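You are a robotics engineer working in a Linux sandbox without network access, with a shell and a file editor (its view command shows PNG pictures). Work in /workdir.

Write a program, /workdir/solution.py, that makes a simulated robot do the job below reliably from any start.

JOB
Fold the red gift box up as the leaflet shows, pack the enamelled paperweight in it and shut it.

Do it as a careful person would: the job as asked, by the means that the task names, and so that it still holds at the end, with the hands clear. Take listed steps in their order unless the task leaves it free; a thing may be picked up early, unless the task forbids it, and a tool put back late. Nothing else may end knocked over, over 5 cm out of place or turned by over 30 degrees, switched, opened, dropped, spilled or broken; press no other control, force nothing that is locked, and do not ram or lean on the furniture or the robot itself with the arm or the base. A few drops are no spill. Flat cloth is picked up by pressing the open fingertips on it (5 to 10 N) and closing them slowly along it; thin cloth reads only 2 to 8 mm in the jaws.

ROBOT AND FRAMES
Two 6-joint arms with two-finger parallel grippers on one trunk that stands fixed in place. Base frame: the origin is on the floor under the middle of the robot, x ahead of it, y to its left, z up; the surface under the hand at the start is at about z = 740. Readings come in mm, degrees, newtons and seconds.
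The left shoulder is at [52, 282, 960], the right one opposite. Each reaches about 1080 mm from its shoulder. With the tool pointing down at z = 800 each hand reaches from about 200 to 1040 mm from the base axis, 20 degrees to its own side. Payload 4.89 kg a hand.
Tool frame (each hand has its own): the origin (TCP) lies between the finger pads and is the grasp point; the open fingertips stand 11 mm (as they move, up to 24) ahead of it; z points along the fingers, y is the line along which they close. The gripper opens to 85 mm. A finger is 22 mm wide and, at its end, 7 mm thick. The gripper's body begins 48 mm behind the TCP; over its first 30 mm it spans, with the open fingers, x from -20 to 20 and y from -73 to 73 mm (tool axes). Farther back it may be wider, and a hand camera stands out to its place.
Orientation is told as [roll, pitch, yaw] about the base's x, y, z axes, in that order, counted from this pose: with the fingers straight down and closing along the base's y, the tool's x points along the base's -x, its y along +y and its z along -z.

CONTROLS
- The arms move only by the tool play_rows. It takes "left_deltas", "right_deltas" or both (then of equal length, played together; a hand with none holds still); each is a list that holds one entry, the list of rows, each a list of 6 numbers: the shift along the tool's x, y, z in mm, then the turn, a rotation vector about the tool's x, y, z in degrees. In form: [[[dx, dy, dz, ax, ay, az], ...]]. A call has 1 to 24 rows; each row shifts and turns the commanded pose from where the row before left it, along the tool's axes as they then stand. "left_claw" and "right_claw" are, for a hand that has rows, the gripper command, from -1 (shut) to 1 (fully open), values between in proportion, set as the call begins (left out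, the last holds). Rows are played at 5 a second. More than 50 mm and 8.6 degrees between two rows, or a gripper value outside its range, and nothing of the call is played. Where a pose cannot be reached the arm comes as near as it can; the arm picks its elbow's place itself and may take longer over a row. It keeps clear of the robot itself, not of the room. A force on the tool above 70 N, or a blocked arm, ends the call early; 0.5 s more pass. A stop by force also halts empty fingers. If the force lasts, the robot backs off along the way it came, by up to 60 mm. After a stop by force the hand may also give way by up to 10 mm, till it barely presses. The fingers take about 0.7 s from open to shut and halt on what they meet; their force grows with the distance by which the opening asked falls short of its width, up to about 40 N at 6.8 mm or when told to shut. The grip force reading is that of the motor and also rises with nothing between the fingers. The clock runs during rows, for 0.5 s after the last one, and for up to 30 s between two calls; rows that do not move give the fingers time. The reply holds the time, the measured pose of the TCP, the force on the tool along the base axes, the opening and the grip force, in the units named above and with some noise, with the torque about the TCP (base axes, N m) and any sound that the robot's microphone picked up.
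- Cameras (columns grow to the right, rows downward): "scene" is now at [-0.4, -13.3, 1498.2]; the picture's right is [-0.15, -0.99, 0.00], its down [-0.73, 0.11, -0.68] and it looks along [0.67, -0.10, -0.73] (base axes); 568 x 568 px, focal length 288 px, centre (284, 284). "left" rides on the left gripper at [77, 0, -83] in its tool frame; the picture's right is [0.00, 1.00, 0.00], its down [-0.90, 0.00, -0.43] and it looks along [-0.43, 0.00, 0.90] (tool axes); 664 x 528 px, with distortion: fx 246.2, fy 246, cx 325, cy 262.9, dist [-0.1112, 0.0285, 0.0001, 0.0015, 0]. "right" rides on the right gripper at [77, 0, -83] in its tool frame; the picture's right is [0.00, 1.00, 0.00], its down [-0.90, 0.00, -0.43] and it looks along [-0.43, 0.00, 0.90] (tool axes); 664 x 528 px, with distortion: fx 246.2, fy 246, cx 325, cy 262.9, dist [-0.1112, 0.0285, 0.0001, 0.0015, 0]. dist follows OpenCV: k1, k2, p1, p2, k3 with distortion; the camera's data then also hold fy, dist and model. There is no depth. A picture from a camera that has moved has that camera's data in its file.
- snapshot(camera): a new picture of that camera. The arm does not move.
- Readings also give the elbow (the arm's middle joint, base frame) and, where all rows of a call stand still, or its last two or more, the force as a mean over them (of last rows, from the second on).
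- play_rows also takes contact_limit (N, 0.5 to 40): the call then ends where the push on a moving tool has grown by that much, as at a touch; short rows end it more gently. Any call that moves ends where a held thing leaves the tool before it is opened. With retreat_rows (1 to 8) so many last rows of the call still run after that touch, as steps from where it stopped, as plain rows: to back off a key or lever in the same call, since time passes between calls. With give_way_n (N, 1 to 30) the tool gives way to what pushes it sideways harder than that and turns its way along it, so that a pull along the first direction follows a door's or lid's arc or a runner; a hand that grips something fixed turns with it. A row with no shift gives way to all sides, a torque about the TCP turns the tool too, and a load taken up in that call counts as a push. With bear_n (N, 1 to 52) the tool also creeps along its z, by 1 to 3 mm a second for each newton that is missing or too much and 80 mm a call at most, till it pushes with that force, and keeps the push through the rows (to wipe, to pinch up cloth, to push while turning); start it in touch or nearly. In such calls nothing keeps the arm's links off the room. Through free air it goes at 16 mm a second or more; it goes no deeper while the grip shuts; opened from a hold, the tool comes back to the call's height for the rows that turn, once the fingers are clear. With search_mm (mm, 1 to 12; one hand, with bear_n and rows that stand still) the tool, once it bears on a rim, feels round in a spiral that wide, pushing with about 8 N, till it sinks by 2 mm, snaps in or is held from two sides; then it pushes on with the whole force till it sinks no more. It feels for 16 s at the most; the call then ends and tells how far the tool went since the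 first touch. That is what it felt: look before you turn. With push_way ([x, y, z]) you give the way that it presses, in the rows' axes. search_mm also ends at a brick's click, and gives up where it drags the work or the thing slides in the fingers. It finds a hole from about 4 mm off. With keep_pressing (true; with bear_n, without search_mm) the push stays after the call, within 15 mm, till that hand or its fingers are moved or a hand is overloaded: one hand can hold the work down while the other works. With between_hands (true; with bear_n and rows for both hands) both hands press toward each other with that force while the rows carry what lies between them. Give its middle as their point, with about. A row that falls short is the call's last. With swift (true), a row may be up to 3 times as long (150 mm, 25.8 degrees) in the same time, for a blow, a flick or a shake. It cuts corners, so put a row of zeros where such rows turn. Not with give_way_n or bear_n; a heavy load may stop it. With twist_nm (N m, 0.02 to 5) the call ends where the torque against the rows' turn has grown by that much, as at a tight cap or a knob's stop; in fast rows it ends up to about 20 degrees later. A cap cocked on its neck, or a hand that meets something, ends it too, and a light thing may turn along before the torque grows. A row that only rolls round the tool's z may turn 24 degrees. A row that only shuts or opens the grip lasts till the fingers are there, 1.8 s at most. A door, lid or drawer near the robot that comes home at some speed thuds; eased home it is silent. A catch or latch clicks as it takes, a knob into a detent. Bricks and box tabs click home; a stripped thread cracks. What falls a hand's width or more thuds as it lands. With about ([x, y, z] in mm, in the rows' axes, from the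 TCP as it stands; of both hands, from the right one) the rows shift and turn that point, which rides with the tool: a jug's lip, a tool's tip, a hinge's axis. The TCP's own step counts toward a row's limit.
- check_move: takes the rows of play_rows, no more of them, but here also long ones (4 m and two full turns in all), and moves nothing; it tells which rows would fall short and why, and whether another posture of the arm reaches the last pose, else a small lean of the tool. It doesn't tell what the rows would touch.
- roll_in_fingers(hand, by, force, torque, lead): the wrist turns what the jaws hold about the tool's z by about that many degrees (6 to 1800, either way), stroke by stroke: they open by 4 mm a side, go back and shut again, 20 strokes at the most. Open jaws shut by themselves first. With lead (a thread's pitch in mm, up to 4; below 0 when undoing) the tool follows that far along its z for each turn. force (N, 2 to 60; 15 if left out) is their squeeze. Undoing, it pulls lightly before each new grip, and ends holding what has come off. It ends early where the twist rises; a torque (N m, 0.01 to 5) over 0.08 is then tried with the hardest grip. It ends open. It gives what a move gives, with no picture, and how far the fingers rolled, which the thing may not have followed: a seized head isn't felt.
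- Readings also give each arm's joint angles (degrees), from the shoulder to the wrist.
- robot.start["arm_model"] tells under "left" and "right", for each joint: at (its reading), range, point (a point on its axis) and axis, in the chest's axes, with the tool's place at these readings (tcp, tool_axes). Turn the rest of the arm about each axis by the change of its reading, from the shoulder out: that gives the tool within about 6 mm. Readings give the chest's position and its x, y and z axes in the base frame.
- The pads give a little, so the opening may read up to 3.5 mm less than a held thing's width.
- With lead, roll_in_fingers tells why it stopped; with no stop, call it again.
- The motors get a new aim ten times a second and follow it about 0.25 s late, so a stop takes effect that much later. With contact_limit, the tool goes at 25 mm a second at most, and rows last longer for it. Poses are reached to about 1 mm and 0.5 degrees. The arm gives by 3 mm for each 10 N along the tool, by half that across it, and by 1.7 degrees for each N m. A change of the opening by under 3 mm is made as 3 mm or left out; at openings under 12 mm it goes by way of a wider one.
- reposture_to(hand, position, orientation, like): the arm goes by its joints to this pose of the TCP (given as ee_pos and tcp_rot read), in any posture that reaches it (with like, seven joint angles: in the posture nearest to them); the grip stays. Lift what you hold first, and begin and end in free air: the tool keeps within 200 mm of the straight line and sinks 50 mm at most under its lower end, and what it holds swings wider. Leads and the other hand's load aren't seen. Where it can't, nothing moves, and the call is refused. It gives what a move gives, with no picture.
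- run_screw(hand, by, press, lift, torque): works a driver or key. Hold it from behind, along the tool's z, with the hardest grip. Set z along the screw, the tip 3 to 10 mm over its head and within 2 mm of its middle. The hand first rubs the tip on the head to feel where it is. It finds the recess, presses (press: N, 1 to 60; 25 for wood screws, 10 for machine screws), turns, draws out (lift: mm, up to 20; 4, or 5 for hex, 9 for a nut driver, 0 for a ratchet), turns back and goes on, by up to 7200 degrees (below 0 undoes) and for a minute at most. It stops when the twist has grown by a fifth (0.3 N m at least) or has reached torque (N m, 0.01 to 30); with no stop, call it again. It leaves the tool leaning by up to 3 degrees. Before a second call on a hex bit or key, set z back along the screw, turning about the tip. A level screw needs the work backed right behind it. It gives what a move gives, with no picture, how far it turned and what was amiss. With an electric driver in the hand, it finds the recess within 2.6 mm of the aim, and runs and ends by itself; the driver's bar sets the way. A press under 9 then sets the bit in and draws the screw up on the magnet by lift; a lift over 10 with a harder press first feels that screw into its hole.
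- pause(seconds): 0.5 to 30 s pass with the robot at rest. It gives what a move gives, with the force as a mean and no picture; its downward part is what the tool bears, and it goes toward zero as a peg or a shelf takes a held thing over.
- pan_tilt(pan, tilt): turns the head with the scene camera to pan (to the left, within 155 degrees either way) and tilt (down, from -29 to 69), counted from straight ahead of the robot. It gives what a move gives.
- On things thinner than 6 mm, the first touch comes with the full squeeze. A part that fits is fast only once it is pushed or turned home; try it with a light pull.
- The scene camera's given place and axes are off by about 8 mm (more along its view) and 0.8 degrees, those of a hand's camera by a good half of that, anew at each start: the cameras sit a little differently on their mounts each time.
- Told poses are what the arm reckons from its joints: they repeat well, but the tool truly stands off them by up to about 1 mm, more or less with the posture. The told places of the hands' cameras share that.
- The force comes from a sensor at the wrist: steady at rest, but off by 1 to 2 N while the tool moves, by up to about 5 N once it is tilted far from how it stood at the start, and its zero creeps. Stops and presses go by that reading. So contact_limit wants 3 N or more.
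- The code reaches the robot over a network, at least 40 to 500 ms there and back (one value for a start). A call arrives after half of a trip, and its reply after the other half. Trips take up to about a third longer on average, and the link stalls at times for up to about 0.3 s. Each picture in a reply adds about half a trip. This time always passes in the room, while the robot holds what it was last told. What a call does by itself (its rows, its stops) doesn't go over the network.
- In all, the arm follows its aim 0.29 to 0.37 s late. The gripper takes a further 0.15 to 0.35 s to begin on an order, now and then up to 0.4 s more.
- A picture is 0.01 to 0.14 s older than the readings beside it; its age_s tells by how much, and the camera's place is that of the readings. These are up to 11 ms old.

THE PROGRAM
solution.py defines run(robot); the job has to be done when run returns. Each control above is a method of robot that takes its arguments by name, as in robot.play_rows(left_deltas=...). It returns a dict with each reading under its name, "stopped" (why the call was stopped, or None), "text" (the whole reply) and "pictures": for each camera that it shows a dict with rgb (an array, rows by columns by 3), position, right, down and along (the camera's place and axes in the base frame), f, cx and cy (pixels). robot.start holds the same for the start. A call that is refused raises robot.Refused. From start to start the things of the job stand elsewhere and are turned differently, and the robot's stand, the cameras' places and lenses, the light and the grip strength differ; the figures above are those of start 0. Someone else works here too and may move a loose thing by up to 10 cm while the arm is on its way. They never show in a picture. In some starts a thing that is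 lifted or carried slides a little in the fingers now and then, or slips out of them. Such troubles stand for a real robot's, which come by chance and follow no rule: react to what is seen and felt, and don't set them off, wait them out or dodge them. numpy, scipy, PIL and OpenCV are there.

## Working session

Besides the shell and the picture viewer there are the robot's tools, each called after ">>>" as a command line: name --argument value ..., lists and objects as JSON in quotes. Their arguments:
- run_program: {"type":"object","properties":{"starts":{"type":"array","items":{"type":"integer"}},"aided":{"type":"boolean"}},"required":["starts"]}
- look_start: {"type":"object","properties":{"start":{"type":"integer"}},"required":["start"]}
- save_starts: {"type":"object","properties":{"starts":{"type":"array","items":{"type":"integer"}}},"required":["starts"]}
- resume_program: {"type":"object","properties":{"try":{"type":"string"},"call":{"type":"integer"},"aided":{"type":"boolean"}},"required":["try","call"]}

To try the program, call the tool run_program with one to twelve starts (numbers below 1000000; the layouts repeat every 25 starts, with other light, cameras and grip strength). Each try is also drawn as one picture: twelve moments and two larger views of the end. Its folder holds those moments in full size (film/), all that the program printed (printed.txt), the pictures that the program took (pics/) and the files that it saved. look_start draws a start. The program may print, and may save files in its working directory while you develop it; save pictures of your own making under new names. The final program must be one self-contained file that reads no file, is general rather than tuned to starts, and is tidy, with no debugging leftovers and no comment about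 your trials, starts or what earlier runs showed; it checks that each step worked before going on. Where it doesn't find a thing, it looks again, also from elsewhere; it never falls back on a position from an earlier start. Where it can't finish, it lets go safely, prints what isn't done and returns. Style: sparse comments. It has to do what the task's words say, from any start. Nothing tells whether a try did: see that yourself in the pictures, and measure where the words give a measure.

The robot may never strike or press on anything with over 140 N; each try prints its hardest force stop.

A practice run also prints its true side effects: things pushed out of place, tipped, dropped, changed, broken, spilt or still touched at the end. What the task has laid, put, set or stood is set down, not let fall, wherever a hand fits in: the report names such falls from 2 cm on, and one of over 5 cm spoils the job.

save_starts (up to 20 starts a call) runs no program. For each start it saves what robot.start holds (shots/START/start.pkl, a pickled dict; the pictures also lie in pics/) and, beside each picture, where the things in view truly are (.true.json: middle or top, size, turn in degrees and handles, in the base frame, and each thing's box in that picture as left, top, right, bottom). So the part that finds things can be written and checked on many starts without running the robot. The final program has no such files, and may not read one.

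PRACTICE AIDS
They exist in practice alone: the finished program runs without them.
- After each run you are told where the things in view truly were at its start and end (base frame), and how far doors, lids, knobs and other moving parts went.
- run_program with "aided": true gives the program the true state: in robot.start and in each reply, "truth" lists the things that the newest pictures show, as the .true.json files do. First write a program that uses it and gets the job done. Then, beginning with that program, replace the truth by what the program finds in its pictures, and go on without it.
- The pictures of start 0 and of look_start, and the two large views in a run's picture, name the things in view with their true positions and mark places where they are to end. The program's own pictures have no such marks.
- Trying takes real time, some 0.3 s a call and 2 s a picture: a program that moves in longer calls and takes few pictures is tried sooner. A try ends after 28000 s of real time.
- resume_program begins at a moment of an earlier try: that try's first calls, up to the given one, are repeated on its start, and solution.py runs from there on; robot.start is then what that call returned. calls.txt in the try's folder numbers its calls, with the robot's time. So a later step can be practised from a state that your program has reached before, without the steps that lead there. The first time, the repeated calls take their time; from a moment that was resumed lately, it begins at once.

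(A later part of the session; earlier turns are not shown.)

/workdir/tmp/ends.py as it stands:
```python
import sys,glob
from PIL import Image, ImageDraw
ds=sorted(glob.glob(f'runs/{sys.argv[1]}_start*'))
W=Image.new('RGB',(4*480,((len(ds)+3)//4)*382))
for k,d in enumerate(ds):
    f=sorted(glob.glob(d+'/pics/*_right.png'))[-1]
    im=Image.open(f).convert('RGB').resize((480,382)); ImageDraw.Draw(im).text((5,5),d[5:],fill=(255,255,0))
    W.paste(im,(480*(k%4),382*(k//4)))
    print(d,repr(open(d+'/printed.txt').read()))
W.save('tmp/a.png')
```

View /workdir/tmp/a.png

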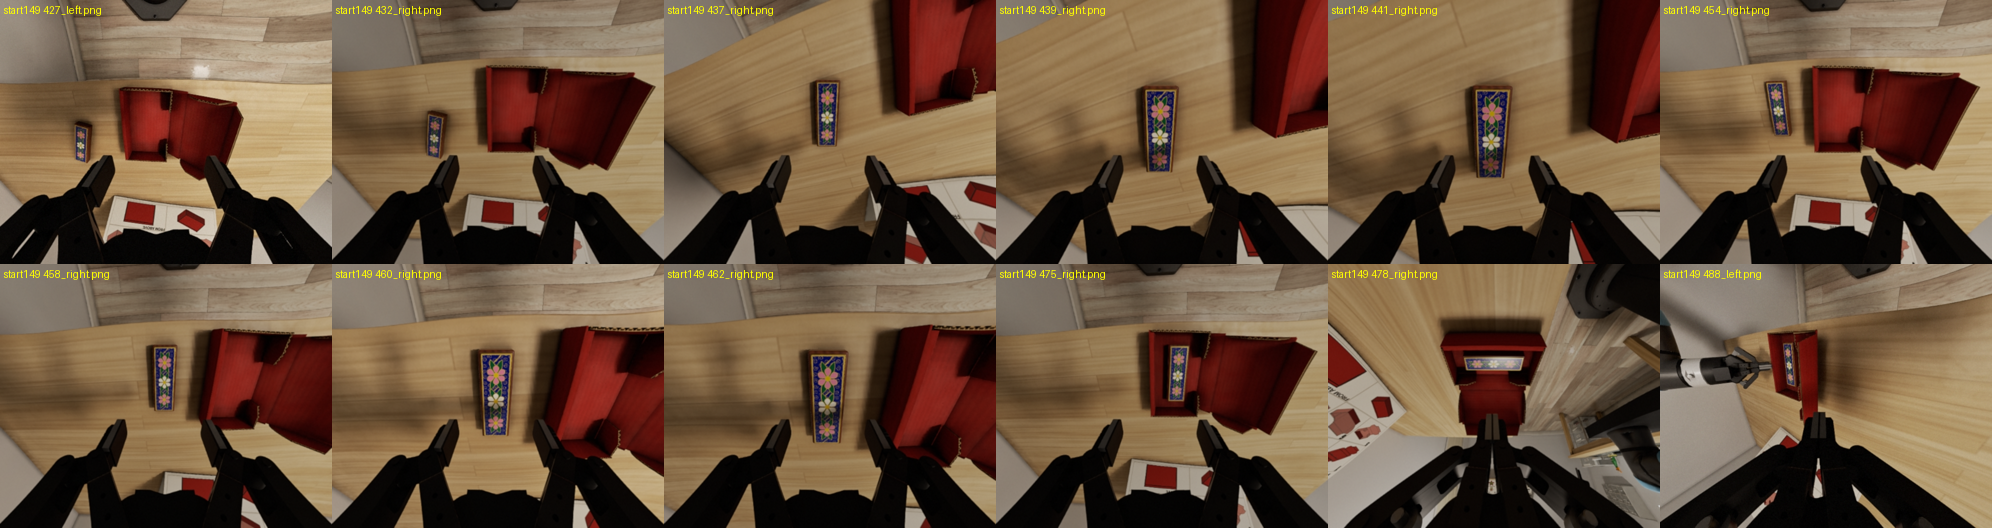

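>>> run_program --starts '[158,159,160,161,162,163,164,165,166,167,168,169]'

```text
start 158: the program ran to its end; ended at 943 s after 463 calls; force stops 0; side effects: none; picture: runs/098_start158/film.png
truly, at the start (base frame, mm): red gift box middle [830.0, 138.0, 741.0], turned -15.0 degrees; enamelled paperweight middle [792.0, -258.0, 751.0], turned 105.0 degrees; red gift box inside top [831.0, 140.0, 743.0], turned -15.0 degrees; red gift box left side middle [721.0, 168.0, 741.0], turned to 0.0 degrees (shut 90.0, open 0.0); red gift box left front ear middle [700.0, 90.0, 741.0], turned to -0.0 degrees (shut 90.0, open 0.0); red gift box left back ear middle [741.0, 242.0, 741.0], turned to 0.0 degrees (shut 90.0, open 0.0); red gift box left lid wing middle [771.0, 313.0, 741.0], turned to 0.0 degrees (shut 90.0, open 0.0); red gift box inner wall middle [797.0, 15.0, 741.0], turned to -0.0 degrees (shut 90.0, open 0.0)
truly, at the end (base frame, mm): red gift box middle [697.0, 93.0, 741.0], turned -12.0 degrees; enamelled paperweight middle [697.0, 93.0, 754.0], turned 168.0 degrees; red gift box inside top [697.0, 95.0, 743.0], turned -12.0 degrees; red gift box left back ear middle [642.0, 160.0, 763.0], turned to 89.5 degrees (shut 90.0, open 0.0); red gift box left lid wing middle [614.0, 116.0, 770.0], turned to 95.1 degrees (shut 90.0, open 0.0); red gift box left side middle [607.0, 113.0, 763.0], turned to 89.0 degrees (shut 90.0, open 0.0)
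truly, parts that move: red gift box left side turns from 90 (shut) to 0 (open) degrees: 0 at the start, 0 to 145.9 on the way, 89 at the end; red gift box left front ear turns from 90 (shut) to 0 (open) degrees: -0 at the start, -27.6 to 157.2 on the way, 89.5 at the end; red gift box left back ear turns from 90 (shut) to 0 (open) degrees: 0 at the start, -27.5 to 157.3 on the way, 89.5 at the end; red gift box left lid wing turns from 90 (shut) to 0 (open) degrees: 0 at the start, 0 to 164.9 on the way, 95.1 at the end; red gift box inner wall turns from 90 (shut) to 0 (open) degrees: -0 at the start, -1 to 107.5 on the way, 97.1 at the end; red gift box lid turns from 90 (shut) to 0 (open) degrees: -0 at the start, -3.7 to 92.1 on the way, 92.1 at the end; red gift box back wall turns from 90 (shut) to 0 (open) degrees: -0 at the start, -0.1 to 90.7 on the way, 87 at the end; red gift box lid flap turns from 90 (shut) to 0 (open) degrees: 0 at the start, -7.6 to 115.9 on the way, 87.2 at the end

start 159: the program ran to its end; ended at 828 s after 460 calls; force stops 0; side effects: none; picture: runs/098_start159/film.png
truly, at the start (base frame, mm): red gift box middle [791.0, 108.0, 741.0], turned 44.0 degrees; enamelled paperweight middle [971.0, -43.0, 751.0], turned -44.0 degrees; red gift box inside top [790.0, 109.0, 743.0], turned 44.0 degrees; red gift box left lid wing middle [611.0, 148.0, 741.0], turned to 0.0 degrees (shut 90.0, open 0.0); red gift box lid flap middle [640.0, 267.0, 741.0], turned to 0.0 degrees (shut 90.0, open 0.0); red gift box lid middle [687.0, 217.0, 741.0], turned to -0.0 degrees (shut 90.0, open 0.0); red gift box left back ear middle [656.0, 86.0, 741.0], turned to 0.0 degrees (shut 90.0, open 0.0); red gift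 box back wall middle [737.0, 164.0, 741.0], turned to -0.0 degrees (shut 90.0, open 0.0); red gift box right lid wing middle [759.0, 290.0, 741.0], turned to 0.0 degrees (shut 90.0, open 0.0); red gift box left side middle [709.0, 30.0, 741.0], turned to 0.0 degrees (shut 90.0, open 0.0); red gift box left front ear middle [765.0, -28.0, 741.0], turned to -0.0 degrees (shut 90.0, open 0.0); red gift box right back ear middle [819.0, 242.0, 741.0], turned to 0.0 degrees (shut 90.0, open 0.0)
truly, at the end (base frame, mm): red gift box middle [575.0, 261.0, 741.0], turned -7.0 degrees; enamelled paperweight middle [571.0, 262.0, 754.0], turned 174.0 degrees; red gift box inside top [575.0, 263.0, 743.0], turned -7.0 degrees; red gift box left lid wing middle [490.0, 277.0, 770.0], turned to 94.5 degrees (shut 90.0, open 0.0); red gift box left back ear middle [514.0, 323.0, 763.0], turned to 89.3 degrees (shut 90.0, open 0.0); red gift box left side middle [484.0, 273.0, 763.0], turned to 89.1 degrees (shut 90.0, open 0.0); red gift box lid middle [576.0, 269.0, 785.0], turned to 92.2 degrees (shut 90.0, open 0.0); red gift box left front ear middle [504.0, 216.0, 763.0], turned to 89.5 degrees (shut 90.0, open 0.0); red gift box wall top middle [568.0, 208.0, 785.0], turned to 82.9 degrees (shut 90.0, open 0.0); red gift box lid flap middle [569.0, 217.0, 769.0], turned to 87.1 degrees (shut 90.0, open 0.0); red gift box inner wall middle [569.0, 212.0, 764.0], turned to 96.1 degrees (shut 90.0, open 0.0); red gift box front wall middle [568.0, 205.0, 763.0], turned to 89.3 degrees (shut 90.0, open 0.0); red gift box right lid wing middle [661.0, 255.0, 770.0], turned to 92.3 degrees (shut 90.0, open 0.0); red gift box right side middle [666.0, 250.0, 763.0], turned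 to 89.5 degrees (shut 90.0, open 0.0)
truly, parts that move: red gift box left lid wing turns from 90 (shut) to 0 (open) degrees: 0 at the start, -0.1 to 165.1 on the way, 94.5 at the end; red gift box lid flap turns from 90 (shut) to 0 (open) degrees: 0 at the start, -5.1 to 102.3 on the way, 87.1 at the end; red gift box lid turns from 90 (shut) to 0 (open) degrees: -0 at the start, -1.5 to 92.2 on the way, 92.2 at the end; red gift box left back ear turns from 90 (shut) to 0 (open) degrees: 0 at the start, -27.9 to 159.8 on the way, 89.3 at the end; red gift box back wall turns from 90 (shut) to 0 (open) degrees: -0 at the start, -0.1 to 91.1 on the way, 87 at the end; red gift box right lid wing turns from 90 (shut) to 0 (open) degrees: 0 at the start, 0 to 161.9 on the way, 92.3 at the end; red gift box left side turns from 90 (shut) to 0 (open) degrees: 0 at the start, 0 to 146.5 on the way, 89.1 at the end; red gift box left front ear turns from 90 (shut) to 0 (open) degrees: -0 at the start, -27.9 to 157 on the way, 89.5 at the end

start 160: the program ran to its end; ended at 812 s after 448 calls; force stops 0; side effects: none; picture: runs/098_start160/film.png
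truly, at the start (base frame, mm): red gift box middle [796.0, 23.0, 741.0], turned -21.0 degrees; enamelled paperweight middle [780.0, -273.0, 751.0], turned 131.0 degrees; red gift box inside top [797.0, 25.0, 743.0], turned -21.0 degrees; red gift box left lid wing middle [757.0, 204.0, 741.0], turned to 0.0 degrees (shut 90.0, open 0.0); red gift box left back ear middle [719.0, 137.0, 741.0], turned to 0.0 degrees (shut 90.0, open 0.0); red gift box left side middle [691.0, 64.0, 741.0], turned to 0.0 degrees (shut 90.0, open 0.0); red gift box lid middle [851.0, 164.0, 741.0], turned to -0.0 degrees (shut 90.0, open 0.0); red gift box back wall middle [825.0, 96.0, 741.0], turned to -0.0 degrees (shut 90.0, open 0.0); red gift box lid flap middle [876.0, 228.0, 741.0], turned to 0.0 degrees (shut 90.0, open 0.0); red gift box left front ear middle [662.0, -11.0, 741.0], turned to -0.0 degrees (shut 90.0, open 0.0); red gift box right lid wing middle [948.0, 129.0, 741.0], turned to 0.0 degrees (shut 90.0, open 0.0); red gift box front wall middle [768.0, -50.0, 741.0], turned to -0.0 degrees (shut 90.0, open 0.0); red gift box right back ear middle [930.0, 55.0, 741.0], turned to 0.0 degrees (shut 90.0, open 0.0); red gift box wall top middle [759.0, -73.0, 741.0], turned to -0.0 degrees (shut 90.0, open 0.0); red gift box right side middle [902.0, -18.0, 741.0], turned to 0.0 degrees (shut 90.0, open 0.0); red gift box inner wall middle [750.0, -96.0, 741.0], turned to -0.0 degrees (shut 90.0, open 0.0)
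truly, at the end (base frame, mm): red gift box middle [684.0, 30.0, 741.0], turned 0.0 degrees; enamelled paperweight middle [685.0, 30.0, 754.0], turned -180.0 degrees; red gift box inside top [684.0, 31.0, 743.0], turned 0.0 degrees; red gift box left back ear middle [616.0, 83.0, 763.0], turned to 89.3 degrees (shut 90.0, open 0.0)
truly, parts that move: red gift box left lid wing turns from 90 (shut) to 0 (open) degrees: 0 at the start, -0.6 to 159.8 on the way, 92.8 at the end; red gift box left back ear turns from 90 (shut) to 0 (open) degrees: 0 at the start, -40.6 to 157.4 on the way, 89.3 at the end; red gift box left side turns from 90 (shut) to 0 (open) degrees: 0 at the start, 0 to 149.4 on the way, 90.1 at the end; red gift box lid turns from 90 (shut) to 0 (open) degrees: -0 at the start, -5.7 to 92.3 on the way, 92.3 at the end; red gift box back wall turns from 90 (shut) to 0 (open) degrees: -0 at the start, -0.1 to 90.8 on the way, 87 at the end; red gift box lid flap turns from 90 (shut) to 0 (open) degrees: 0 at the start, -7.6 to 107.4 on the way, 87 at the end; red gift box left front ear turns from 90 (shut) to 0 (open) degrees: -0 at the start, -40.7 to 157.3 on the way, 89.5 at the end; red gift box right lid wing turns from 90 (shut) to 0 (open) degrees: 0 at the start, -0.2 to 155.9 on the way, 90.8 at the end

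start 161: the program ran to its end; ended at 724 s after 440 calls; force stops 0; side effects: none; picture: runs/098_start161/film.png
truly, at the start (base frame, mm): red gift box middle [495.0, 101.0, 741.0], turned -11.0 degrees; enamelled paperweight middle [499.0, -238.0, 751.0], turned 11.0 degrees; red gift box inside top [496.0, 102.0, 743.0], turned -11.0 degrees; red gift box right lid wing middle [625.0, 233.0, 741.0], turned to 0.0 degrees (shut 90.0, open 0.0); red gift box right back ear middle [621.0, 156.0, 741.0], turned to 0.0 degrees (shut 90.0, open 0.0); red gift box lid middle [523.0, 249.0, 741.0], turned to -0.0 degrees (shut 90.0, open 0.0); red gift box lid flap middle [536.0, 317.0, 741.0], turned to 0.0 degrees (shut 90.0, open 0.0); red gift box back wall middle [510.0, 178.0, 741.0], turned to -0.0 degrees (shut 90.0, open 0.0); red gift box right side middle [607.0, 80.0, 741.0], turned to 0.0 degrees (shut 90.0, open 0.0); red gift box left lid wing middle [423.0, 271.0, 741.0], turned to 0.0 degrees (shut 90.0, open 0.0); box leaflet middle [872.0, 4.0, 873.0], turned -91.0 degrees; red gift box right front ear middle [592.0, 1.0, 741.0], turned to -0.0 degrees (shut 90.0, open 0.0); red gift box left back ear middle [399.0, 198.0, 741.0], turned to 0.0 degrees (shut 90.0, open 0.0); red gift box front wall middle [481.0, 24.0, 741.0], turned to -0.0 degrees (shut 90.0, open 0.0); red gift box inner wall middle [472.0, -25.0, 741.0], turned to -0.0 degrees (shut 90.0, open 0.0); red gift box left side middle [384.0, 122.0, 741.0], turned to 0.0 degrees (shut 90.0, open 0.0)
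truly, at the end (base frame, mm): red gift box middle [497.0, 98.0, 741.0], turned -12.0 degrees; enamelled paperweight middle [498.0, 97.0, 754.0], turned -11.0 degrees; red gift box inside top [498.0, 100.0, 743.0], turned -12.0 degrees; red gift box left back ear middle [442.0, 164.0, 763.0], turned to 89.4 degrees (shut 90.0, open 0.0); red gift box back wall middle [509.0, 155.0, 763.0], turned to 87.0 degrees (shut 90.0, open 0.0); red gift box left lid wing middle [414.0, 120.0, 770.0], turned to 92.8 degrees (shut 90.0, open 0.0); red gift box lid middle [499.0, 105.0, 785.0], turned to 92.1 degrees (shut 90.0, open 0.0); red gift box left side middle [407.0, 117.0, 763.0], turned to 89.0 degrees (shut 90.0, open 0.0); red gift box right back ear middle [574.0, 137.0, 763.0], turned to 89.3 degrees (shut 90.0, open 0.0); red gift box wall top middle [487.0, 46.0, 785.0], turned to 82.9 degrees (shut 90.0, open 0.0); red gift box left front ear middle [423.0, 59.0, 763.0], turned to 89.5 degrees (shut 90.0, open 0.0); red gift box lid flap middle [488.0, 54.0, 769.0], turned to 87.2 degrees (shut 90.0, open 0.0); red gift box right lid wing middle [582.0, 85.0, 770.0], turned to 95.9 degrees (shut 90.0, open 0.0); red gift box inner wall middle [487.0, 49.0, 764.0], turned to 96.1 degrees (shut 90.0, open 0.0); red gift box right side middle [587.0, 80.0, 763.0], turned to 89.6 degrees (shut 90.0, open 0.0); red gift box front wall middle [486.0, 42.0, 763.0], turned to 89.3 degrees (shut 90.0, open 0.0)
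truly, parts that move: red gift box right lid wing turns from 90 (shut) to 0 (open) degrees: 0 at the start, -0.2 to 166.5 on the way, 95.9 at the end; red gift box right back ear turns from 90 (shut) to 0 (open) degrees: 0 at the start, -27.9 to 156 on the way, 89.3 at the end; red gift box lid turns from 90 (shut) to 0 (open) degrees: -0 at the start, -2.4 to 92.1 on the way, 92.1 at the end; red gift box lid flap turns from 90 (shut) to 0 (open) degrees: 0 at the start, -6.9 to 109.9 on the way, 87.2 at the end; red gift box back wall turns from 90 (shut) to 0 (open) degrees: -0 at the start, -0.1 to 90.8 on the way, 87 at the end; red gift box right side turns from 90 (shut) to 0 (open) degrees: 0 at the start, 0 to 146.3 on the way, 89.6 at the end; red gift box left lid wing turns from 90 (shut) to 0 (open) degrees: 0 at the start, 0 to 162.4 on the way, 92.8 at the end; red gift box right front ear turns from 90 (shut) to 0 (open) degrees: -0 at the start, -27.9 to 155.1 on the way, 89.5 at the end

start 162: the program ran to its end; ended at 877 s after 498 calls; force stops 0; side effects: none; picture: runs/098_start162/film.png
truly, at the start (base frame, mm): red gift box middle [392.0, 5.0, 741.0], turned 17.0 degrees; enamelled paperweight middle [424.0, -205.0, 751.0], turned -6.0 degrees; red gift box inside top [392.0, 7.0, 743.0], turned 17.0 degrees; box leaflet middle [702.0, 28.0, 873.0], turned -109.0 degrees; red gift box right back ear middle [477.0, 113.0, 741.0], turned to 0.0 degrees (shut 90.0, open 0.0); red gift box right lid wing middle [444.0, 182.0, 741.0], turned to 0.0 degrees (shut 90.0, open 0.0); red gift box right side middle [500.0, 39.0, 741.0], turned to 0.0 degrees (shut 90.0, open 0.0); red gift box back wall middle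 [369.0, 80.0, 741.0], turned to -0.0 degrees (shut 90.0, open 0.0); red gift box lid middle [347.0, 149.0, 741.0], turned to -0.0 degrees (shut 90.0, open 0.0); red gift box right front ear middle [524.0, -38.0, 741.0], turned to -0.0 degrees (shut 90.0, open 0.0); red gift box inner wall middle [430.0, -117.0, 741.0], turned to -0.0 degrees (shut 90.0, open 0.0); red gift box lid flap middle [327.0, 215.0, 741.0], turned to 0.0 degrees (shut 90.0, open 0.0); red gift box wall top middle [423.0, -93.0, 741.0], turned to -0.0 degrees (shut 90.0, open 0.0); red gift box front wall middle [416.0, -70.0, 741.0], turned to -0.0 degrees (shut 90.0, open 0.0); red gift box left front ear middle [308.0, -105.0, 741.0], turned to -0.0 degrees (shut 90.0, open 0.0); red gift box left lid wing middle [249.0, 121.0, 741.0], turned to 0.0 degrees (shut 90.0, open 0.0)
truly, at the end (base frame, mm): red gift box inside top [465.0, 17.0, 743.0], turned -12.0 degrees; red gift box back wall middle [476.0, 72.0, 763.0], turned to 87.0 degrees (shut 90.0, open 0.0); red gift box wall top middle [453.0, -37.0, 785.0], turned to 85.2 degrees (shut 90.0, open 0.0); red gift box front wall middle [453.0, -40.0, 763.0], turned to 89.3 degrees (shut 90.0, open 0.0); red gift box left lid wing middle [380.0, 38.0, 770.0], turned to 91.6 degrees (shut 90.0, open 0.0); red gift box lid middle [466.0, 23.0, 785.0], turned to 92.3 degrees (shut 90.0, open 0.0); red gift box inner wall middle [454.0, -33.0, 764.0], turned to 93.8 degrees (shut 90.0, open 0.0); red gift box lid flap middle [455.0, -29.0, 768.0], turned to 87.0 degrees (shut 90.0, open 0.0); red gift box left side middle [375.0, 34.0, 763.0], turned to 89.7 degrees (shut 90.0, open 0.0)
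truly, parts that move: red gift box right back ear turns from 90 (shut) to 0 (open) degrees: 0 at the start, -33 to 156.9 on the way, 89.3 at the end; red gift box right lid wing turns from 90 (shut) to 0 (open) degrees: 0 at the start, -0.1 to 147.1 on the way, 87.5 at the end; red gift box right side turns from 90 (shut) to 0 (open) degrees: 0 at the start, 0 to 147.7 on the way, 89.9 at the end; red gift box back wall turns from 90 (shut) to 0 (open) degrees: -0 at the start, -0.1 to 91.2 on the way, 87 at the end; red gift box lid turns from 90 (shut) to 0 (open) degrees: -0 at the start, -3.1 to 92.3 on the way, 92.3 at the end; red gift box right front ear turns from 90 (shut) to 0 (open) degrees: -0 at the start, -33.1 to 156.6 on the way, 89.5 at the end; red gift box inner wall turns from 90 (shut) to 0 (open) degrees: -0 at the start, -0 to 109.3 on the way, 93.8 at the end; red gift box lid flap turns from 90 (shut) to 0 (open) degrees: 0 at the start, -6.1 to 110.5 on the way, 87 at the end
shut: the lid stands open
shut: the box is not seen where it should be
shut: the box is not seen where it should be
shut: the box is not seen where it should be
shut: the box is not seen where it should be
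Not done: shut

start 163: the program ran to its end; ended at 872 s after 448 calls; force stops 0; side effects: none; picture: runs/098_start163/film.png
truly, at the start (base frame, mm): red gift box middle [820.0, 10.0, 741.0], turned -164.0 degrees; enamelled paperweight middle [863.0, -276.0, 751.0], turned -15.0 degrees; red gift box inside top [821.0, 8.0, 743.0], turned -164.0 degrees; red gift box right front ear middle [690.0, 56.0, 741.0], turned to -0.0 degrees (shut 90.0, open 0.0); red gift box right lid wing middle [763.0, -166.0, 741.0], turned to 0.0 degrees (shut 90.0, open 0.0); red gift box right back ear middle [733.0, -96.0, 741.0], turned to 0.0 degrees (shut 90.0, open 0.0); red gift box inner wall middle [786.0, 132.0, 741.0], turned to -0.0 degrees (shut 90.0, open 0.0); red gift box right side middle [711.0, -21.0, 741.0], turned to 0.0 degrees (shut 90.0, open 0.0); red gift box wall top middle [792.0, 109.0, 741.0], turned to -0.0 degrees (shut 90.0, open 0.0); red gift box front wall middle [799.0, 85.0, 741.0], turned to -0.0 degrees (shut 90.0, open 0.0); red gift box lid flap middle [880.0, -202.0, 741.0], turned to 0.0 degrees (shut 90.0, open 0.0); red gift box lid middle [861.0, -136.0, 741.0], turned to -0.0 degrees (shut 90.0, open 0.0)
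truly, at the end (base frame, mm): red gift box middle [734.0, 28.0, 741.0], turned -2.0 degrees; enamelled paperweight middle [738.0, 28.0, 754.0], turned -1.0 degrees; red gift box inside top [734.0, 30.0, 743.0], turned -2.0 degrees
truly, parts that move: red gift box right front ear turns from 90 (shut) to 0 (open) degrees: -0 at the start, -30.7 to 157.6 on the way, 89.5 at the end; red gift box right lid wing turns from 90 (shut) to 0 (open) degrees: 0 at the start, -0.2 to 154.4 on the way, 88.7 at the end; red gift box right back ear turns from 90 (shut) to 0 (open) degrees: 0 at the start, -30.6 to 157.7 on the way, 89.4 at the end; red gift box inner wall turns from 90 (shut) to 0 (open) degrees: -0 at the start, -0.9 to 108.9 on the way, 96 at the end; red gift box right side turns from 90 (shut) to 0 (open) degrees: 0 at the start, 0 to 147.1 on the way, 89 at the end; red gift box wall top turns from 90 (shut) to 0 (open) degrees: -0 at the start, -0.6 to 98.5 on the way, 83 at the end; red gift box front wall turns from 90 (shut) to 0 (open) degrees: -0 at the start, -0.2 to 90.7 on the way, 89.3 at the end; red gift box lid flap turns from 90 (shut) to 0 (open) degrees: 0 at the start, -5 to 103.2 on the way, 87.1 at the end

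start 164: the program ran to its end; ended at 820 s after 476 calls; force stops 0; side effects: none; picture: runs/098_start164/film.png
truly, at the start (base frame, mm): red gift box middle [763.0, 113.0, 741.0], turned 28.0 degrees; enamelled paperweight middle [794.0, -257.0, 751.0], turned -36.0 degrees; red gift box inside top [762.0, 115.0, 743.0], turned 28.0 degrees; red gift box left lid wing middle [600.0, 200.0, 741.0], turned to 0.0 degrees (shut 90.0, open 0.0); red gift box left back ear middle [627.0, 128.0, 741.0], turned to 0.0 degrees (shut 90.0, open 0.0); red gift box lid flap middle [659.0, 307.0, 741.0], turned to 0.0 degrees (shut 90.0, open 0.0); red gift box lid middle [692.0, 247.0, 741.0], turned to -0.0 degrees (shut 90.0, open 0.0); red gift box left front ear middle [701.0, -11.0, 741.0], turned to -0.0 degrees (shut 90.0, open 0.0); red gift box back wall middle [726.0, 182.0, 741.0], turned to -0.0 degrees (shut 90.0, open 0.0); red gift box left side middle [663.0, 60.0, 741.0], turned to 0.0 degrees (shut 90.0, open 0.0); red gift box right lid wing middle [781.0, 297.0, 741.0], turned to 0.0 degrees (shut 90.0, open 0.0)
truly, at the end (base frame, mm): red gift box middle [675.0, 88.0, 741.0], turned 0.0 degrees; enamelled paperweight middle [675.0, 90.0, 754.0], turned 1.0 degrees; red gift box inside top [674.0, 90.0, 743.0], turned 0.0 degrees; red gift box left back ear middle [607.0, 141.0, 763.0], turned to 89.3 degrees (shut 90.0, open 0.0); red gift box left lid wing middle [588.0, 92.0, 769.0], turned to 91.9 degrees (shut 90.0, open 0.0); red gift box left side middle [583.0, 87.0, 763.0], turned to 89.7 degrees (shut 90.0, open 0.0); red gift box back wall middle [674.0, 146.0, 763.0], turned to 87.0 degrees (shut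 90.0, open 0.0)
truly, parts that move: red gift box left lid wing turns from 90 (shut) to 0 (open) degrees: 0 at the start, 0 to 160.5 on the way, 91.9 at the end; red gift box left back ear turns from 90 (shut) to 0 (open) degrees: 0 at the start, -32.1 to 154.2 on the way, 89.3 at the end; red gift box lid flap turns from 90 (shut) to 0 (open) degrees: 0 at the start, -8.5 to 102.5 on the way, 86.9 at the end; red gift box lid turns from 90 (shut) to 0 (open) degrees: -0 at the start, -2.8 to 92.4 on the way, 92.4 at the end; red gift box left front ear turns from 90 (shut) to 0 (open) degrees: -0 at the start, -32.1 to 156.4 on the way, 89.5 at the end; red gift box back wall turns from 90 (shut) to 0 (open) degrees: -0 at the start, -0.1 to 91.4 on the way, 87 at the end; red gift box left side turns from 90 (shut) to 0 (open) degrees: 0 at the start, 0 to 147.5 on the way, 89.7 at the end; red gift box right lid wing turns from 90 (shut) to 0 (open) degrees: 0 at the start, -0.4 to 152.9 on the way, 88.1 at the end
back wall: stopped in row 13 (left hand): the held thing left the tool; the commanded pose is now the measured one

start 165: the program ran to its end; ended at 917 s after 441 calls; force stops 0; side effects: none; picture: runs/098_start165/film.png
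truly, at the start (base frame, mm): red gift box middle [694.0, 14.0, 741.0], turned -112.0 degrees; enamelled paperweight middle [743.0, -237.0, 751.0], turned -82.0 degrees; red gift box inside top [696.0, 13.0, 743.0], turned -112.0 degrees; red gift box inner wall middle [576.0, 61.0, 741.0], turned to 0.0 degrees (shut 90.0, open 0.0); red gift box left front ear middle [661.0, 148.0, 741.0], turned to -0.0 degrees (shut 90.0, open 0.0); red gift box wall top middle [599.0, 52.0, 741.0], turned to -0.0 degrees (shut 90.0, open 0.0); red gift box front wall middle [622.0, 43.0, 741.0], turned to -0.0 degrees (shut 90.0, open 0.0); red gift box left side middle [736.0, 119.0, 741.0], turned to 0.0 degrees (shut 90.0, open 0.0); red gift box right side middle [653.0, -91.0, 741.0], turned to 0.0 degrees (shut 90.0, open 0.0); red gift box right front ear middle [578.0, -62.0, 741.0], turned to -0.0 degrees (shut 90.0, open 0.0); red gift box right back ear middle [725.0, -120.0, 741.0], turned to 0.0 degrees (shut 90.0, open 0.0); red gift box left back ear middle [808.0, 90.0, 741.0], turned to 0.0 degrees (shut 90.0, open 0.0); red gift box back wall middle [767.0, -15.0, 741.0], turned to -0.0 degrees (shut 90.0, open 0.0); red gift box right lid wing middle [800.0, -138.0, 741.0], turned to 0.0 degrees (shut 90.0, open 0.0)
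truly, at the end (base frame, mm): red gift box middle [686.0, 28.0, 741.0], turned -1.0 degrees; enamelled paperweight middle [685.0, 29.0, 754.0], turned -1.0 degrees; red gift box inside top [686.0, 29.0, 743.0], turned -1.0 degrees
truly, parts that move: red gift box inner wall turns from 90 (shut) to 0 (open) degrees: 0 at the start, -0.7 to 108.8 on the way, 94.6 at the end; red gift box left front ear turns from 90 (shut) to 0 (open) degrees: -0 at the start, -27.9 to 156.7 on the way, 89.5 at the end; red gift box wall top turns from 90 (shut) to 0 (open) degrees: -0 at the start, -0.6 to 98.4 on the way, 84.5 at the end; red gift box front wall turns from 90 (shut) to 0 (open) degrees: -0 at the start, -0 to 90.7 on the way, 89.3 at the end; red gift box left side turns from 90 (shut) to 0 (open) degrees: 0 at the start, 0 to 146.5 on the way, 89.9 at the end; red gift box right side turns from 90 (shut) to 0 (open) degrees: 0 at the start, 0 to 149.6 on the way, 89.4 at the end; red gift box right front ear turns from 90 (shut) to 0 (open) degrees: -0 at the start, -41.4 to 157.3 on the way, 89.5 at the end; red gift box right back ear turns from 90 (shut) to 0 (open) degrees: 0 at the start, -41.3 to 156.5 on the way, 89.3 at the end

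start 166: the program ran to its end; ended at 796 s after 465 calls; force stops 0; side effects: none; picture: runs/098_start166/film.png
truly, at the start (base frame, mm): red gift box middle [815.0, 126.0, 741.0], turned 56.0 degrees; enamelled paperweight middle [882.0, -200.0, 751.0], turned 125.0 degrees; red gift box inside top [813.0, 127.0, 743.0], turned 56.0 degrees; red gift box lid flap middle [632.0, 248.0, 741.0], turned to 0.0 degrees (shut 90.0, open 0.0); red gift box lid middle [689.0, 210.0, 741.0], turned to -0.0 degrees (shut 90.0, open 0.0); red gift box left lid wing middle [630.0, 126.0, 741.0], turned to 0.0 degrees (shut 90.0, open 0.0); red gift box right lid wing middle [743.0, 297.0, 741.0], turned to 0.0 degrees (shut 90.0, open 0.0); red gift box left front ear middle [819.0, -12.0, 741.0], turned to -0.0 degrees (shut 90.0, open 0.0); red gift box back wall middle [750.0, 170.0, 741.0], turned to -0.0 degrees (shut 90.0, open 0.0); red gift box left side middle [752.0, 32.0, 741.0], turned to 0.0 degrees (shut 90.0, open 0.0); red gift box left back ear middle [688.0, 75.0, 741.0], turned to 0.0 degrees (shut 90.0, open 0.0); red gift box right back ear middle [812.0, 263.0, 741.0], turned to 0.0 degrees (shut 90.0, open 0.0); red gift box right side middle [877.0, 221.0, 741.0], turned to 0.0 degrees (shut 90.0, open 0.0); red gift box front wall middle [880.0, 83.0, 741.0], turned to -0.0 degrees (shut 90.0, open 0.0); red gift box wall top middle [901.0, 69.0, 741.0], turned to -0.0 degrees (shut 90.0, open 0.0); red gift box inner wall middle [921.0, 56.0, 741.0], turned to -0.0 degrees (shut 90.0, open 0.0)
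truly, at the end (base frame, mm): red gift box middle [730.0, 53.0, 741.0], turned -11.0 degrees; enamelled paperweight middle [727.0, 54.0, 754.0], turned 170.0 degrees; red gift box inside top [730.0, 54.0, 743.0], turned -11.0 degrees
truly, parts that move: red gift box lid flap turns from 90 (shut) to 0 (open) degrees: 0 at the start, -4.3 to 102.1 on the way, 87.5 at the end; red gift box lid turns from 90 (shut) to 0 (open) degrees: -0 at the start, -4 to 91.7 on the way, 91.7 at the end; red gift box left lid wing turns from 90 (shut) to 0 (open) degrees: 0 at the start, -0.3 to 158.5 on the way, 91.3 at the end; red gift box right lid wing turns from 90 (shut) to 0 (open) degrees: 0 at the start, -0.1 to 159.1 on the way, 91.8 at the end; red gift box left front ear turns from 90 (shut) to 0 (open) degrees: -0 at the start, -27.9 to 157.8 on the way, 89.5 at the end; red gift box back wall turns from 90 (shut) to 0 (open) degrees: -0 at the start, -0.1 to 91.3 on the way, 86.9 at the end; red gift box left side turns from 90 (shut) to 0 (open) degrees: 0 at the start, 0 to 146 on the way, 89.7 at the end; red gift box left back ear turns from 90 (shut) to 0 (open) degrees: 0 at the start, -27.9 to 158.7 on the way, 89.3 at the end

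start 167: the program ran to its end; ended at 850 s after 472 calls; force stops 0; side effects: none; picture: runs/098_start167/film.png
truly, at the start (base frame, mm): red gift box middle [361.0, 124.0, 741.0], turned -38.0 degrees; enamelled paperweight middle [399.0, -149.0, 751.0], turned 18.0 degrees; red gift box inside top [362.0, 125.0, 743.0], turned -38.0 degrees; red gift box lid flap middle [497.0, 296.0, 741.0], turned to 0.0 degrees (shut 90.0, open 0.0); red gift box right lid wing middle [536.0, 181.0, 741.0], turned to 0.0 degrees (shut 90.0, open 0.0); red gift box lid middle [455.0, 243.0, 741.0], turned to -0.0 degrees (shut 90.0, open 0.0); box leaflet middle [703.0, 72.0, 873.0], turned -75.0 degrees; red gift box left lid wing middle [376.0, 308.0, 741.0], turned to 0.0 degrees (shut 90.0, open 0.0); red gift box right back ear middle [497.0, 115.0, 741.0], turned to 0.0 degrees (shut 90.0, open 0.0); red gift box back wall middle [409.0, 185.0, 741.0], turned to -0.0 degrees (shut 90.0, open 0.0); red gift box left back ear middle [320.0, 255.0, 741.0], turned to 0.0 degrees (shut 90.0, open 0.0); red gift box right side middle [449.0, 54.0, 741.0], turned to 0.0 degrees (shut 90.0, open 0.0); red gift box right front ear middle [399.0, -9.0, 741.0], turned to -0.0 degrees (shut 90.0, open 0.0); red gift box left side middle [272.0, 194.0, 741.0], turned to 0.0 degrees (shut 90.0, open 0.0)
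truly, at the end (base frame, mm): red gift box middle [472.0, 335.0, 741.0], turned -3.0 degrees; enamelled paperweight middle [471.0, 334.0, 754.0], turned -2.0 degrees; red gift box inside top [472.0, 336.0, 743.0], turned -3.0 degrees; red gift box lid middle [472.0, 342.0, 785.0], turned to 92.4 degrees (shut 90.0, open 0.0); red gift box wall top middle [469.0, 281.0, 785.0], turned to 84.0 degrees (shut 90.0, open 0.0); red gift box left lid wing middle [386.0, 343.0, 770.0], turned to 94.3 degrees (shut 90.0, open 0.0); red gift box left back ear middle [407.0, 391.0, 763.0], turned to 89.3 degrees (shut 90.0, open 0.0); red gift box back wall middle [474.0, 392.0, 763.0], turned to 87.0 degrees (shut 90.0, open 0.0); red gift box left side middle [380.0, 339.0, 763.0], turned to 89.8 degrees (shut 90.0, open 0.0); red gift box lid flap middle [469.0, 289.0, 768.0], turned to 87.0 degrees (shut 90.0, open 0.0); red gift box left front ear middle [405.0, 284.0, 763.0], turned to 89.5 degrees (shut 90.0, open 0.0); red gift box inner wall middle [469.0, 285.0, 764.0], turned to 95.0 degrees (shut 90.0, open 0.0); red gift box front wall middle [469.0, 278.0, 763.0], turned to 89.3 degrees (shut 90.0, open 0.0); red gift box right back ear middle [541.0, 385.0, 763.0], turned to 89.3 degrees (shut 90.0, open 0.0); red gift box right lid wing middle [558.0, 335.0, 770.0], turned to 94.1 degrees (shut 90.0, open 0.0); red gift box right side middle [563.0, 330.0, 763.0], turned to 89.8 degrees (shut 90.0, open 0.0)
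truly, parts that move: red gift box lid flap turns from 90 (shut) to 0 (open) degrees: 0 at the start, -6 to 113.2 on the way, 87 at the end; red gift box right lid wing turns from 90 (shut) to 0 (open) degrees: 0 at the start, -0.2 to 163.1 on the way, 94.1 at the end; red gift box lid turns from 90 (shut) to 0 (open) degrees: -0 at the start, -0.1 to 92.4 on the way, 92.4 at the end; red gift box left lid wing turns from 90 (shut) to 0 (open) degrees: 0 at the start, -0.1 to 163.1 on the way, 94.3 at the end; red gift box right back ear turns from 90 (shut) to 0 (open) degrees: 0 at the start, -27.9 to 157.1 on the way, 89.3 at the end; red gift box back wall turns from 90 (shut) to 0 (open) degrees: -0 at the start, -0.2 to 91.1 on the way, 87 at the end; red gift box left back ear turns from 90 (shut) to 0 (open) degrees: 0 at the start, -41.2 to 156.5 on the way, 89.3 at the end; red gift box right side turns from 90 (shut) to 0 (open) degrees: 0 at the start, 0 to 146.4 on the way, 89.8 at the end

start 168: the program ran to its end; ended at 801 s after 450 calls; force stops 0; side effects: none; picture: runs/098_start168/film.png
truly, at the start (base frame, mm): red gift box middle [446.0, 128.0, 741.0], turned -37.0 degrees; enamelled paperweight middle [544.0, -141.0, 751.0], turned -38.0 degrees; red gift box inside top [447.0, 130.0, 743.0], turned -37.0 degrees; red gift box lid flap middle [578.0, 304.0, 741.0], turned to 0.0 degrees (shut 90.0, open 0.0); red gift box left lid wing middle [456.0, 313.0, 741.0], turned to 0.0 degrees (shut 90.0, open 0.0); red gift box lid middle [537.0, 249.0, 741.0], turned to -0.0 degrees (shut 90.0, open 0.0); red gift box left back ear middle [402.0, 258.0, 741.0], turned to 0.0 degrees (shut 90.0, open 0.0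); red gift box back wall middle [493.0, 191.0, 741.0], turned to -0.0 degrees (shut 90.0, open 0.0); red gift box right lid wing middle [620.0, 190.0, 741.0], turned to 0.0 degrees (shut 90.0, open 0.0); red gift box right front ear middle [488.0, -4.0, 741.0], turned to -0.0 degrees (shut 90.0, open 0.0); red gift box right back ear middle [583.0, 122.0, 741.0], turned to 0.0 degrees (shut 90.0, open 0.0); red gift box left side middle [356.0, 196.0, 741.0], turned to 0.0 degrees (shut 90.0, open 0.0); red gift box right side middle [537.0, 60.0, 741.0], turned to 0.0 degrees (shut 90.0, open 0.0); red gift box inner wall middle [369.0, 26.0, 741.0], turned to -0.0 degrees (shut 90.0, open 0.0); red gift box wall top middle [384.0, 46.0, 741.0], turned to -0.0 degrees (shut 90.0, open 0.0); box leaflet middle [822.0, 110.0, 873.0], turned -102.0 degrees
truly, at the end (base frame, mm): red gift box middle [529.0, 148.0, 741.0], turned -3.0 degrees; enamelled paperweight middle [529.0, 149.0, 754.0], turned -3.0 degrees; red gift box inside top [530.0, 149.0, 743.0], turned -3.0 degrees; red gift box left back ear middle [465.0, 204.0, 763.0], turned to 89.3 degrees (shut 90.0, open 0.0); red gift box back wall middle [532.0, 205.0, 763.0], turned to 87.0 degrees (shut 90.0, open 0.0); red gift box left lid wing middle [444.0, 156.0, 769.0], turned to 92.9 degrees (shut 90.0, open 0.0); red gift box lid middle [530.0, 155.0, 785.0], turned to 92.5 degrees (shut 90.0, open 0.0); red gift box left side middle [438.0, 152.0, 763.0], turned to 89.9 degrees (shut 90.0, open 0.0); red gift box right back ear middle [599.0, 198.0, 763.0], turned to 89.3 degrees (shut 90.0, open 0.0); red gift box wall top middle [527.0, 94.0, 785.0], turned to 82.7 degrees (shut 90.0, open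 0.0); red gift box left front ear middle [463.0, 97.0, 763.0], turned to 89.5 degrees (shut 90.0, open 0.0); red gift box lid flap middle [527.0, 103.0, 768.0], turned to 86.9 degrees (shut 90.0, open 0.0); red gift box right lid wing middle [616.0, 148.0, 769.0], turned to 92.1 degrees (shut 90.0, open 0.0); red gift box inner wall middle [527.0, 98.0, 764.0], turned to 96.3 degrees (shut 90.0, open 0.0); red gift box front wall middle [527.0, 91.0, 763.0], turned to 89.3 degrees (shut 90.0, open 0.0); red gift box right side middle [621.0, 144.0, 763.0], turned to 89.7 degrees (shut 90.0, open 0.0)
truly, parts that move: red gift box lid flap turns from 90 (shut) to 0 (open) degrees: 0 at the start, -5.9 to 104.1 on the way, 86.9 at the end; red gift box left lid wing turns from 90 (shut) to 0 (open) degrees: 0 at the start, -0.1 to 161.1 on the way, 92.9 at the end; red gift box lid turns from 90 (shut) to 0 (open) degrees: -0 at the start, -0.1 to 92.5 on the way, 92.5 at the end; red gift box left back ear turns from 90 (shut) to 0 (open) degrees: 0 at the start, -33.5 to 158 on the way, 89.3 at the end; red gift box back wall turns from 90 (shut) to 0 (open) degrees: -0 at the start, -0.1 to 91.5 on the way, 87 at the end; red gift box right lid wing turns from 90 (shut) to 0 (open) degrees: 0 at the start, -0.2 to 159.5 on the way, 92.1 at the end; red gift box right front ear turns from 90 (shut) to 0 (open) degrees: -0 at the start, -27.9 to 157.6 on the way, 89.5 at the end; red gift box right back ear turns from 90 (shut) to 0 (open) degrees: 0 at the start, -27.9 to 156.4 on the way, 89.3 at the end

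start 169: the program ran to its end; ended at 909 s after 451 calls; force stops 0; side effects: none; picture: runs/098_start169/film.png
truly, at the start (base frame, mm): red gift box middle [794.0, -18.0, 741.0], turned -52.0 degrees; enamelled paperweight middle [849.0, -283.0, 751.0], turned -122.0 degrees; red gift box inside top [795.0, -17.0, 743.0], turned -52.0 degrees; red gift box left side middle [725.0, 72.0, 741.0], turned to 0.0 degrees (shut 90.0, open 0.0); red gift box left back ear middle [787.0, 119.0, 741.0], turned to 0.0 degrees (shut 90.0, open 0.0); red gift box left front ear middle [661.0, 22.0, 741.0], turned to -0.0 degrees (shut 90.0, open 0.0); red gift box right front ear middle [799.0, -157.0, 741.0], turned to -0.0 degrees (shut 90.0, open 0.0); red gift box inner wall middle [693.0, -96.0, 741.0], turned to -0.0 degrees (shut 90.0, open 0.0); red gift box wall top middle [712.0, -81.0, 741.0], turned to -0.0 degrees (shut 90.0, open 0.0); red gift box left lid wing middle [853.0, 157.0, 741.0], turned to 0.0 degrees (shut 90.0, open 0.0); red gift box front wall middle [732.0, -66.0, 741.0], turned to -0.0 degrees (shut 90.0, open 0.0); red gift box right side middle [863.0, -108.0, 741.0], turned to 0.0 degrees (shut 90.0, open 0.0); red gift box back wall middle [856.0, 29.0, 741.0], turned to -0.0 degrees (shut 90.0, open 0.0)
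truly, at the end (base frame, mm): red gift box middle [701.0, 58.0, 741.0], turned -5.0 degrees; enamelled paperweight middle [702.0, 59.0, 754.0], turned 175.0 degrees; red gift box inside top [701.0, 60.0, 743.0], turned -5.0 degrees; red gift box left back ear middle [639.0, 117.0, 763.0], turned to 89.3 degrees (shut 90.0, open 0.0)
truly, parts that move: red gift box left side turns from 90 (shut) to 0 (open) degrees: 0 at the start, 0 to 148.6 on the way, 90 at the end; red gift box left back ear turns from 90 (shut) to 0 (open) degrees: 0 at the start, -37 to 156.3 on the way, 89.3 at the end; red gift box left front ear turns from 90 (shut) to 0 (open) degrees: -0 at the start, -37 to 153.6 on the way, 89.5 at the end; red gift box right front ear turns from 90 (shut) to 0 (open) degrees: -0 at the start, -24.6 to 157.2 on the way, 89.5 at the end; red gift box inner wall turns from 90 (shut) to 0 (open) degrees: -0 at the start, -1.1 to 109.3 on the way, 96.1 at the end; red gift box wall top turns from 90 (shut) to 0 (open) degrees: -0 at the start, -0.5 to 98.4 on the way, 82.9 at the end; red gift box left lid wing turns from 90 (shut) to 0 (open) degrees: 0 at the start, -0.6 to 162.1 on the way, 93.6 at the end; red gift box front wall turns from 90 (shut) to 0 (open) degrees: -0 at the start, -0 to 90.6 on the way, 89.3 at the end
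```

```bash
cd /workdir && python3 tmp/ends.py 098 | tail -80
```

```text
runs/098_start158 ''
runs/098_start159 ''
runs/098_start160 ''
runs/098_start161 ''
runs/098_start162 'shut: the lid stands open\nshut: the box is not seen where it should be\nshut: the box is not seen where it should be\nshut: the box is not seen where it should be\nshut: the box is not seen where it should be\nNot done: shut\n'
runs/098_start163 ''
runs/098_start164 'back wall: stopped in row 13 (left hand): the held thing left the tool; the commanded pose is now the measured one\n'
runs/098_start165 ''
runs/098_start166 ''
runs/098_start167 ''
runs/098_start168 ''
runs/098_start169 ''
```

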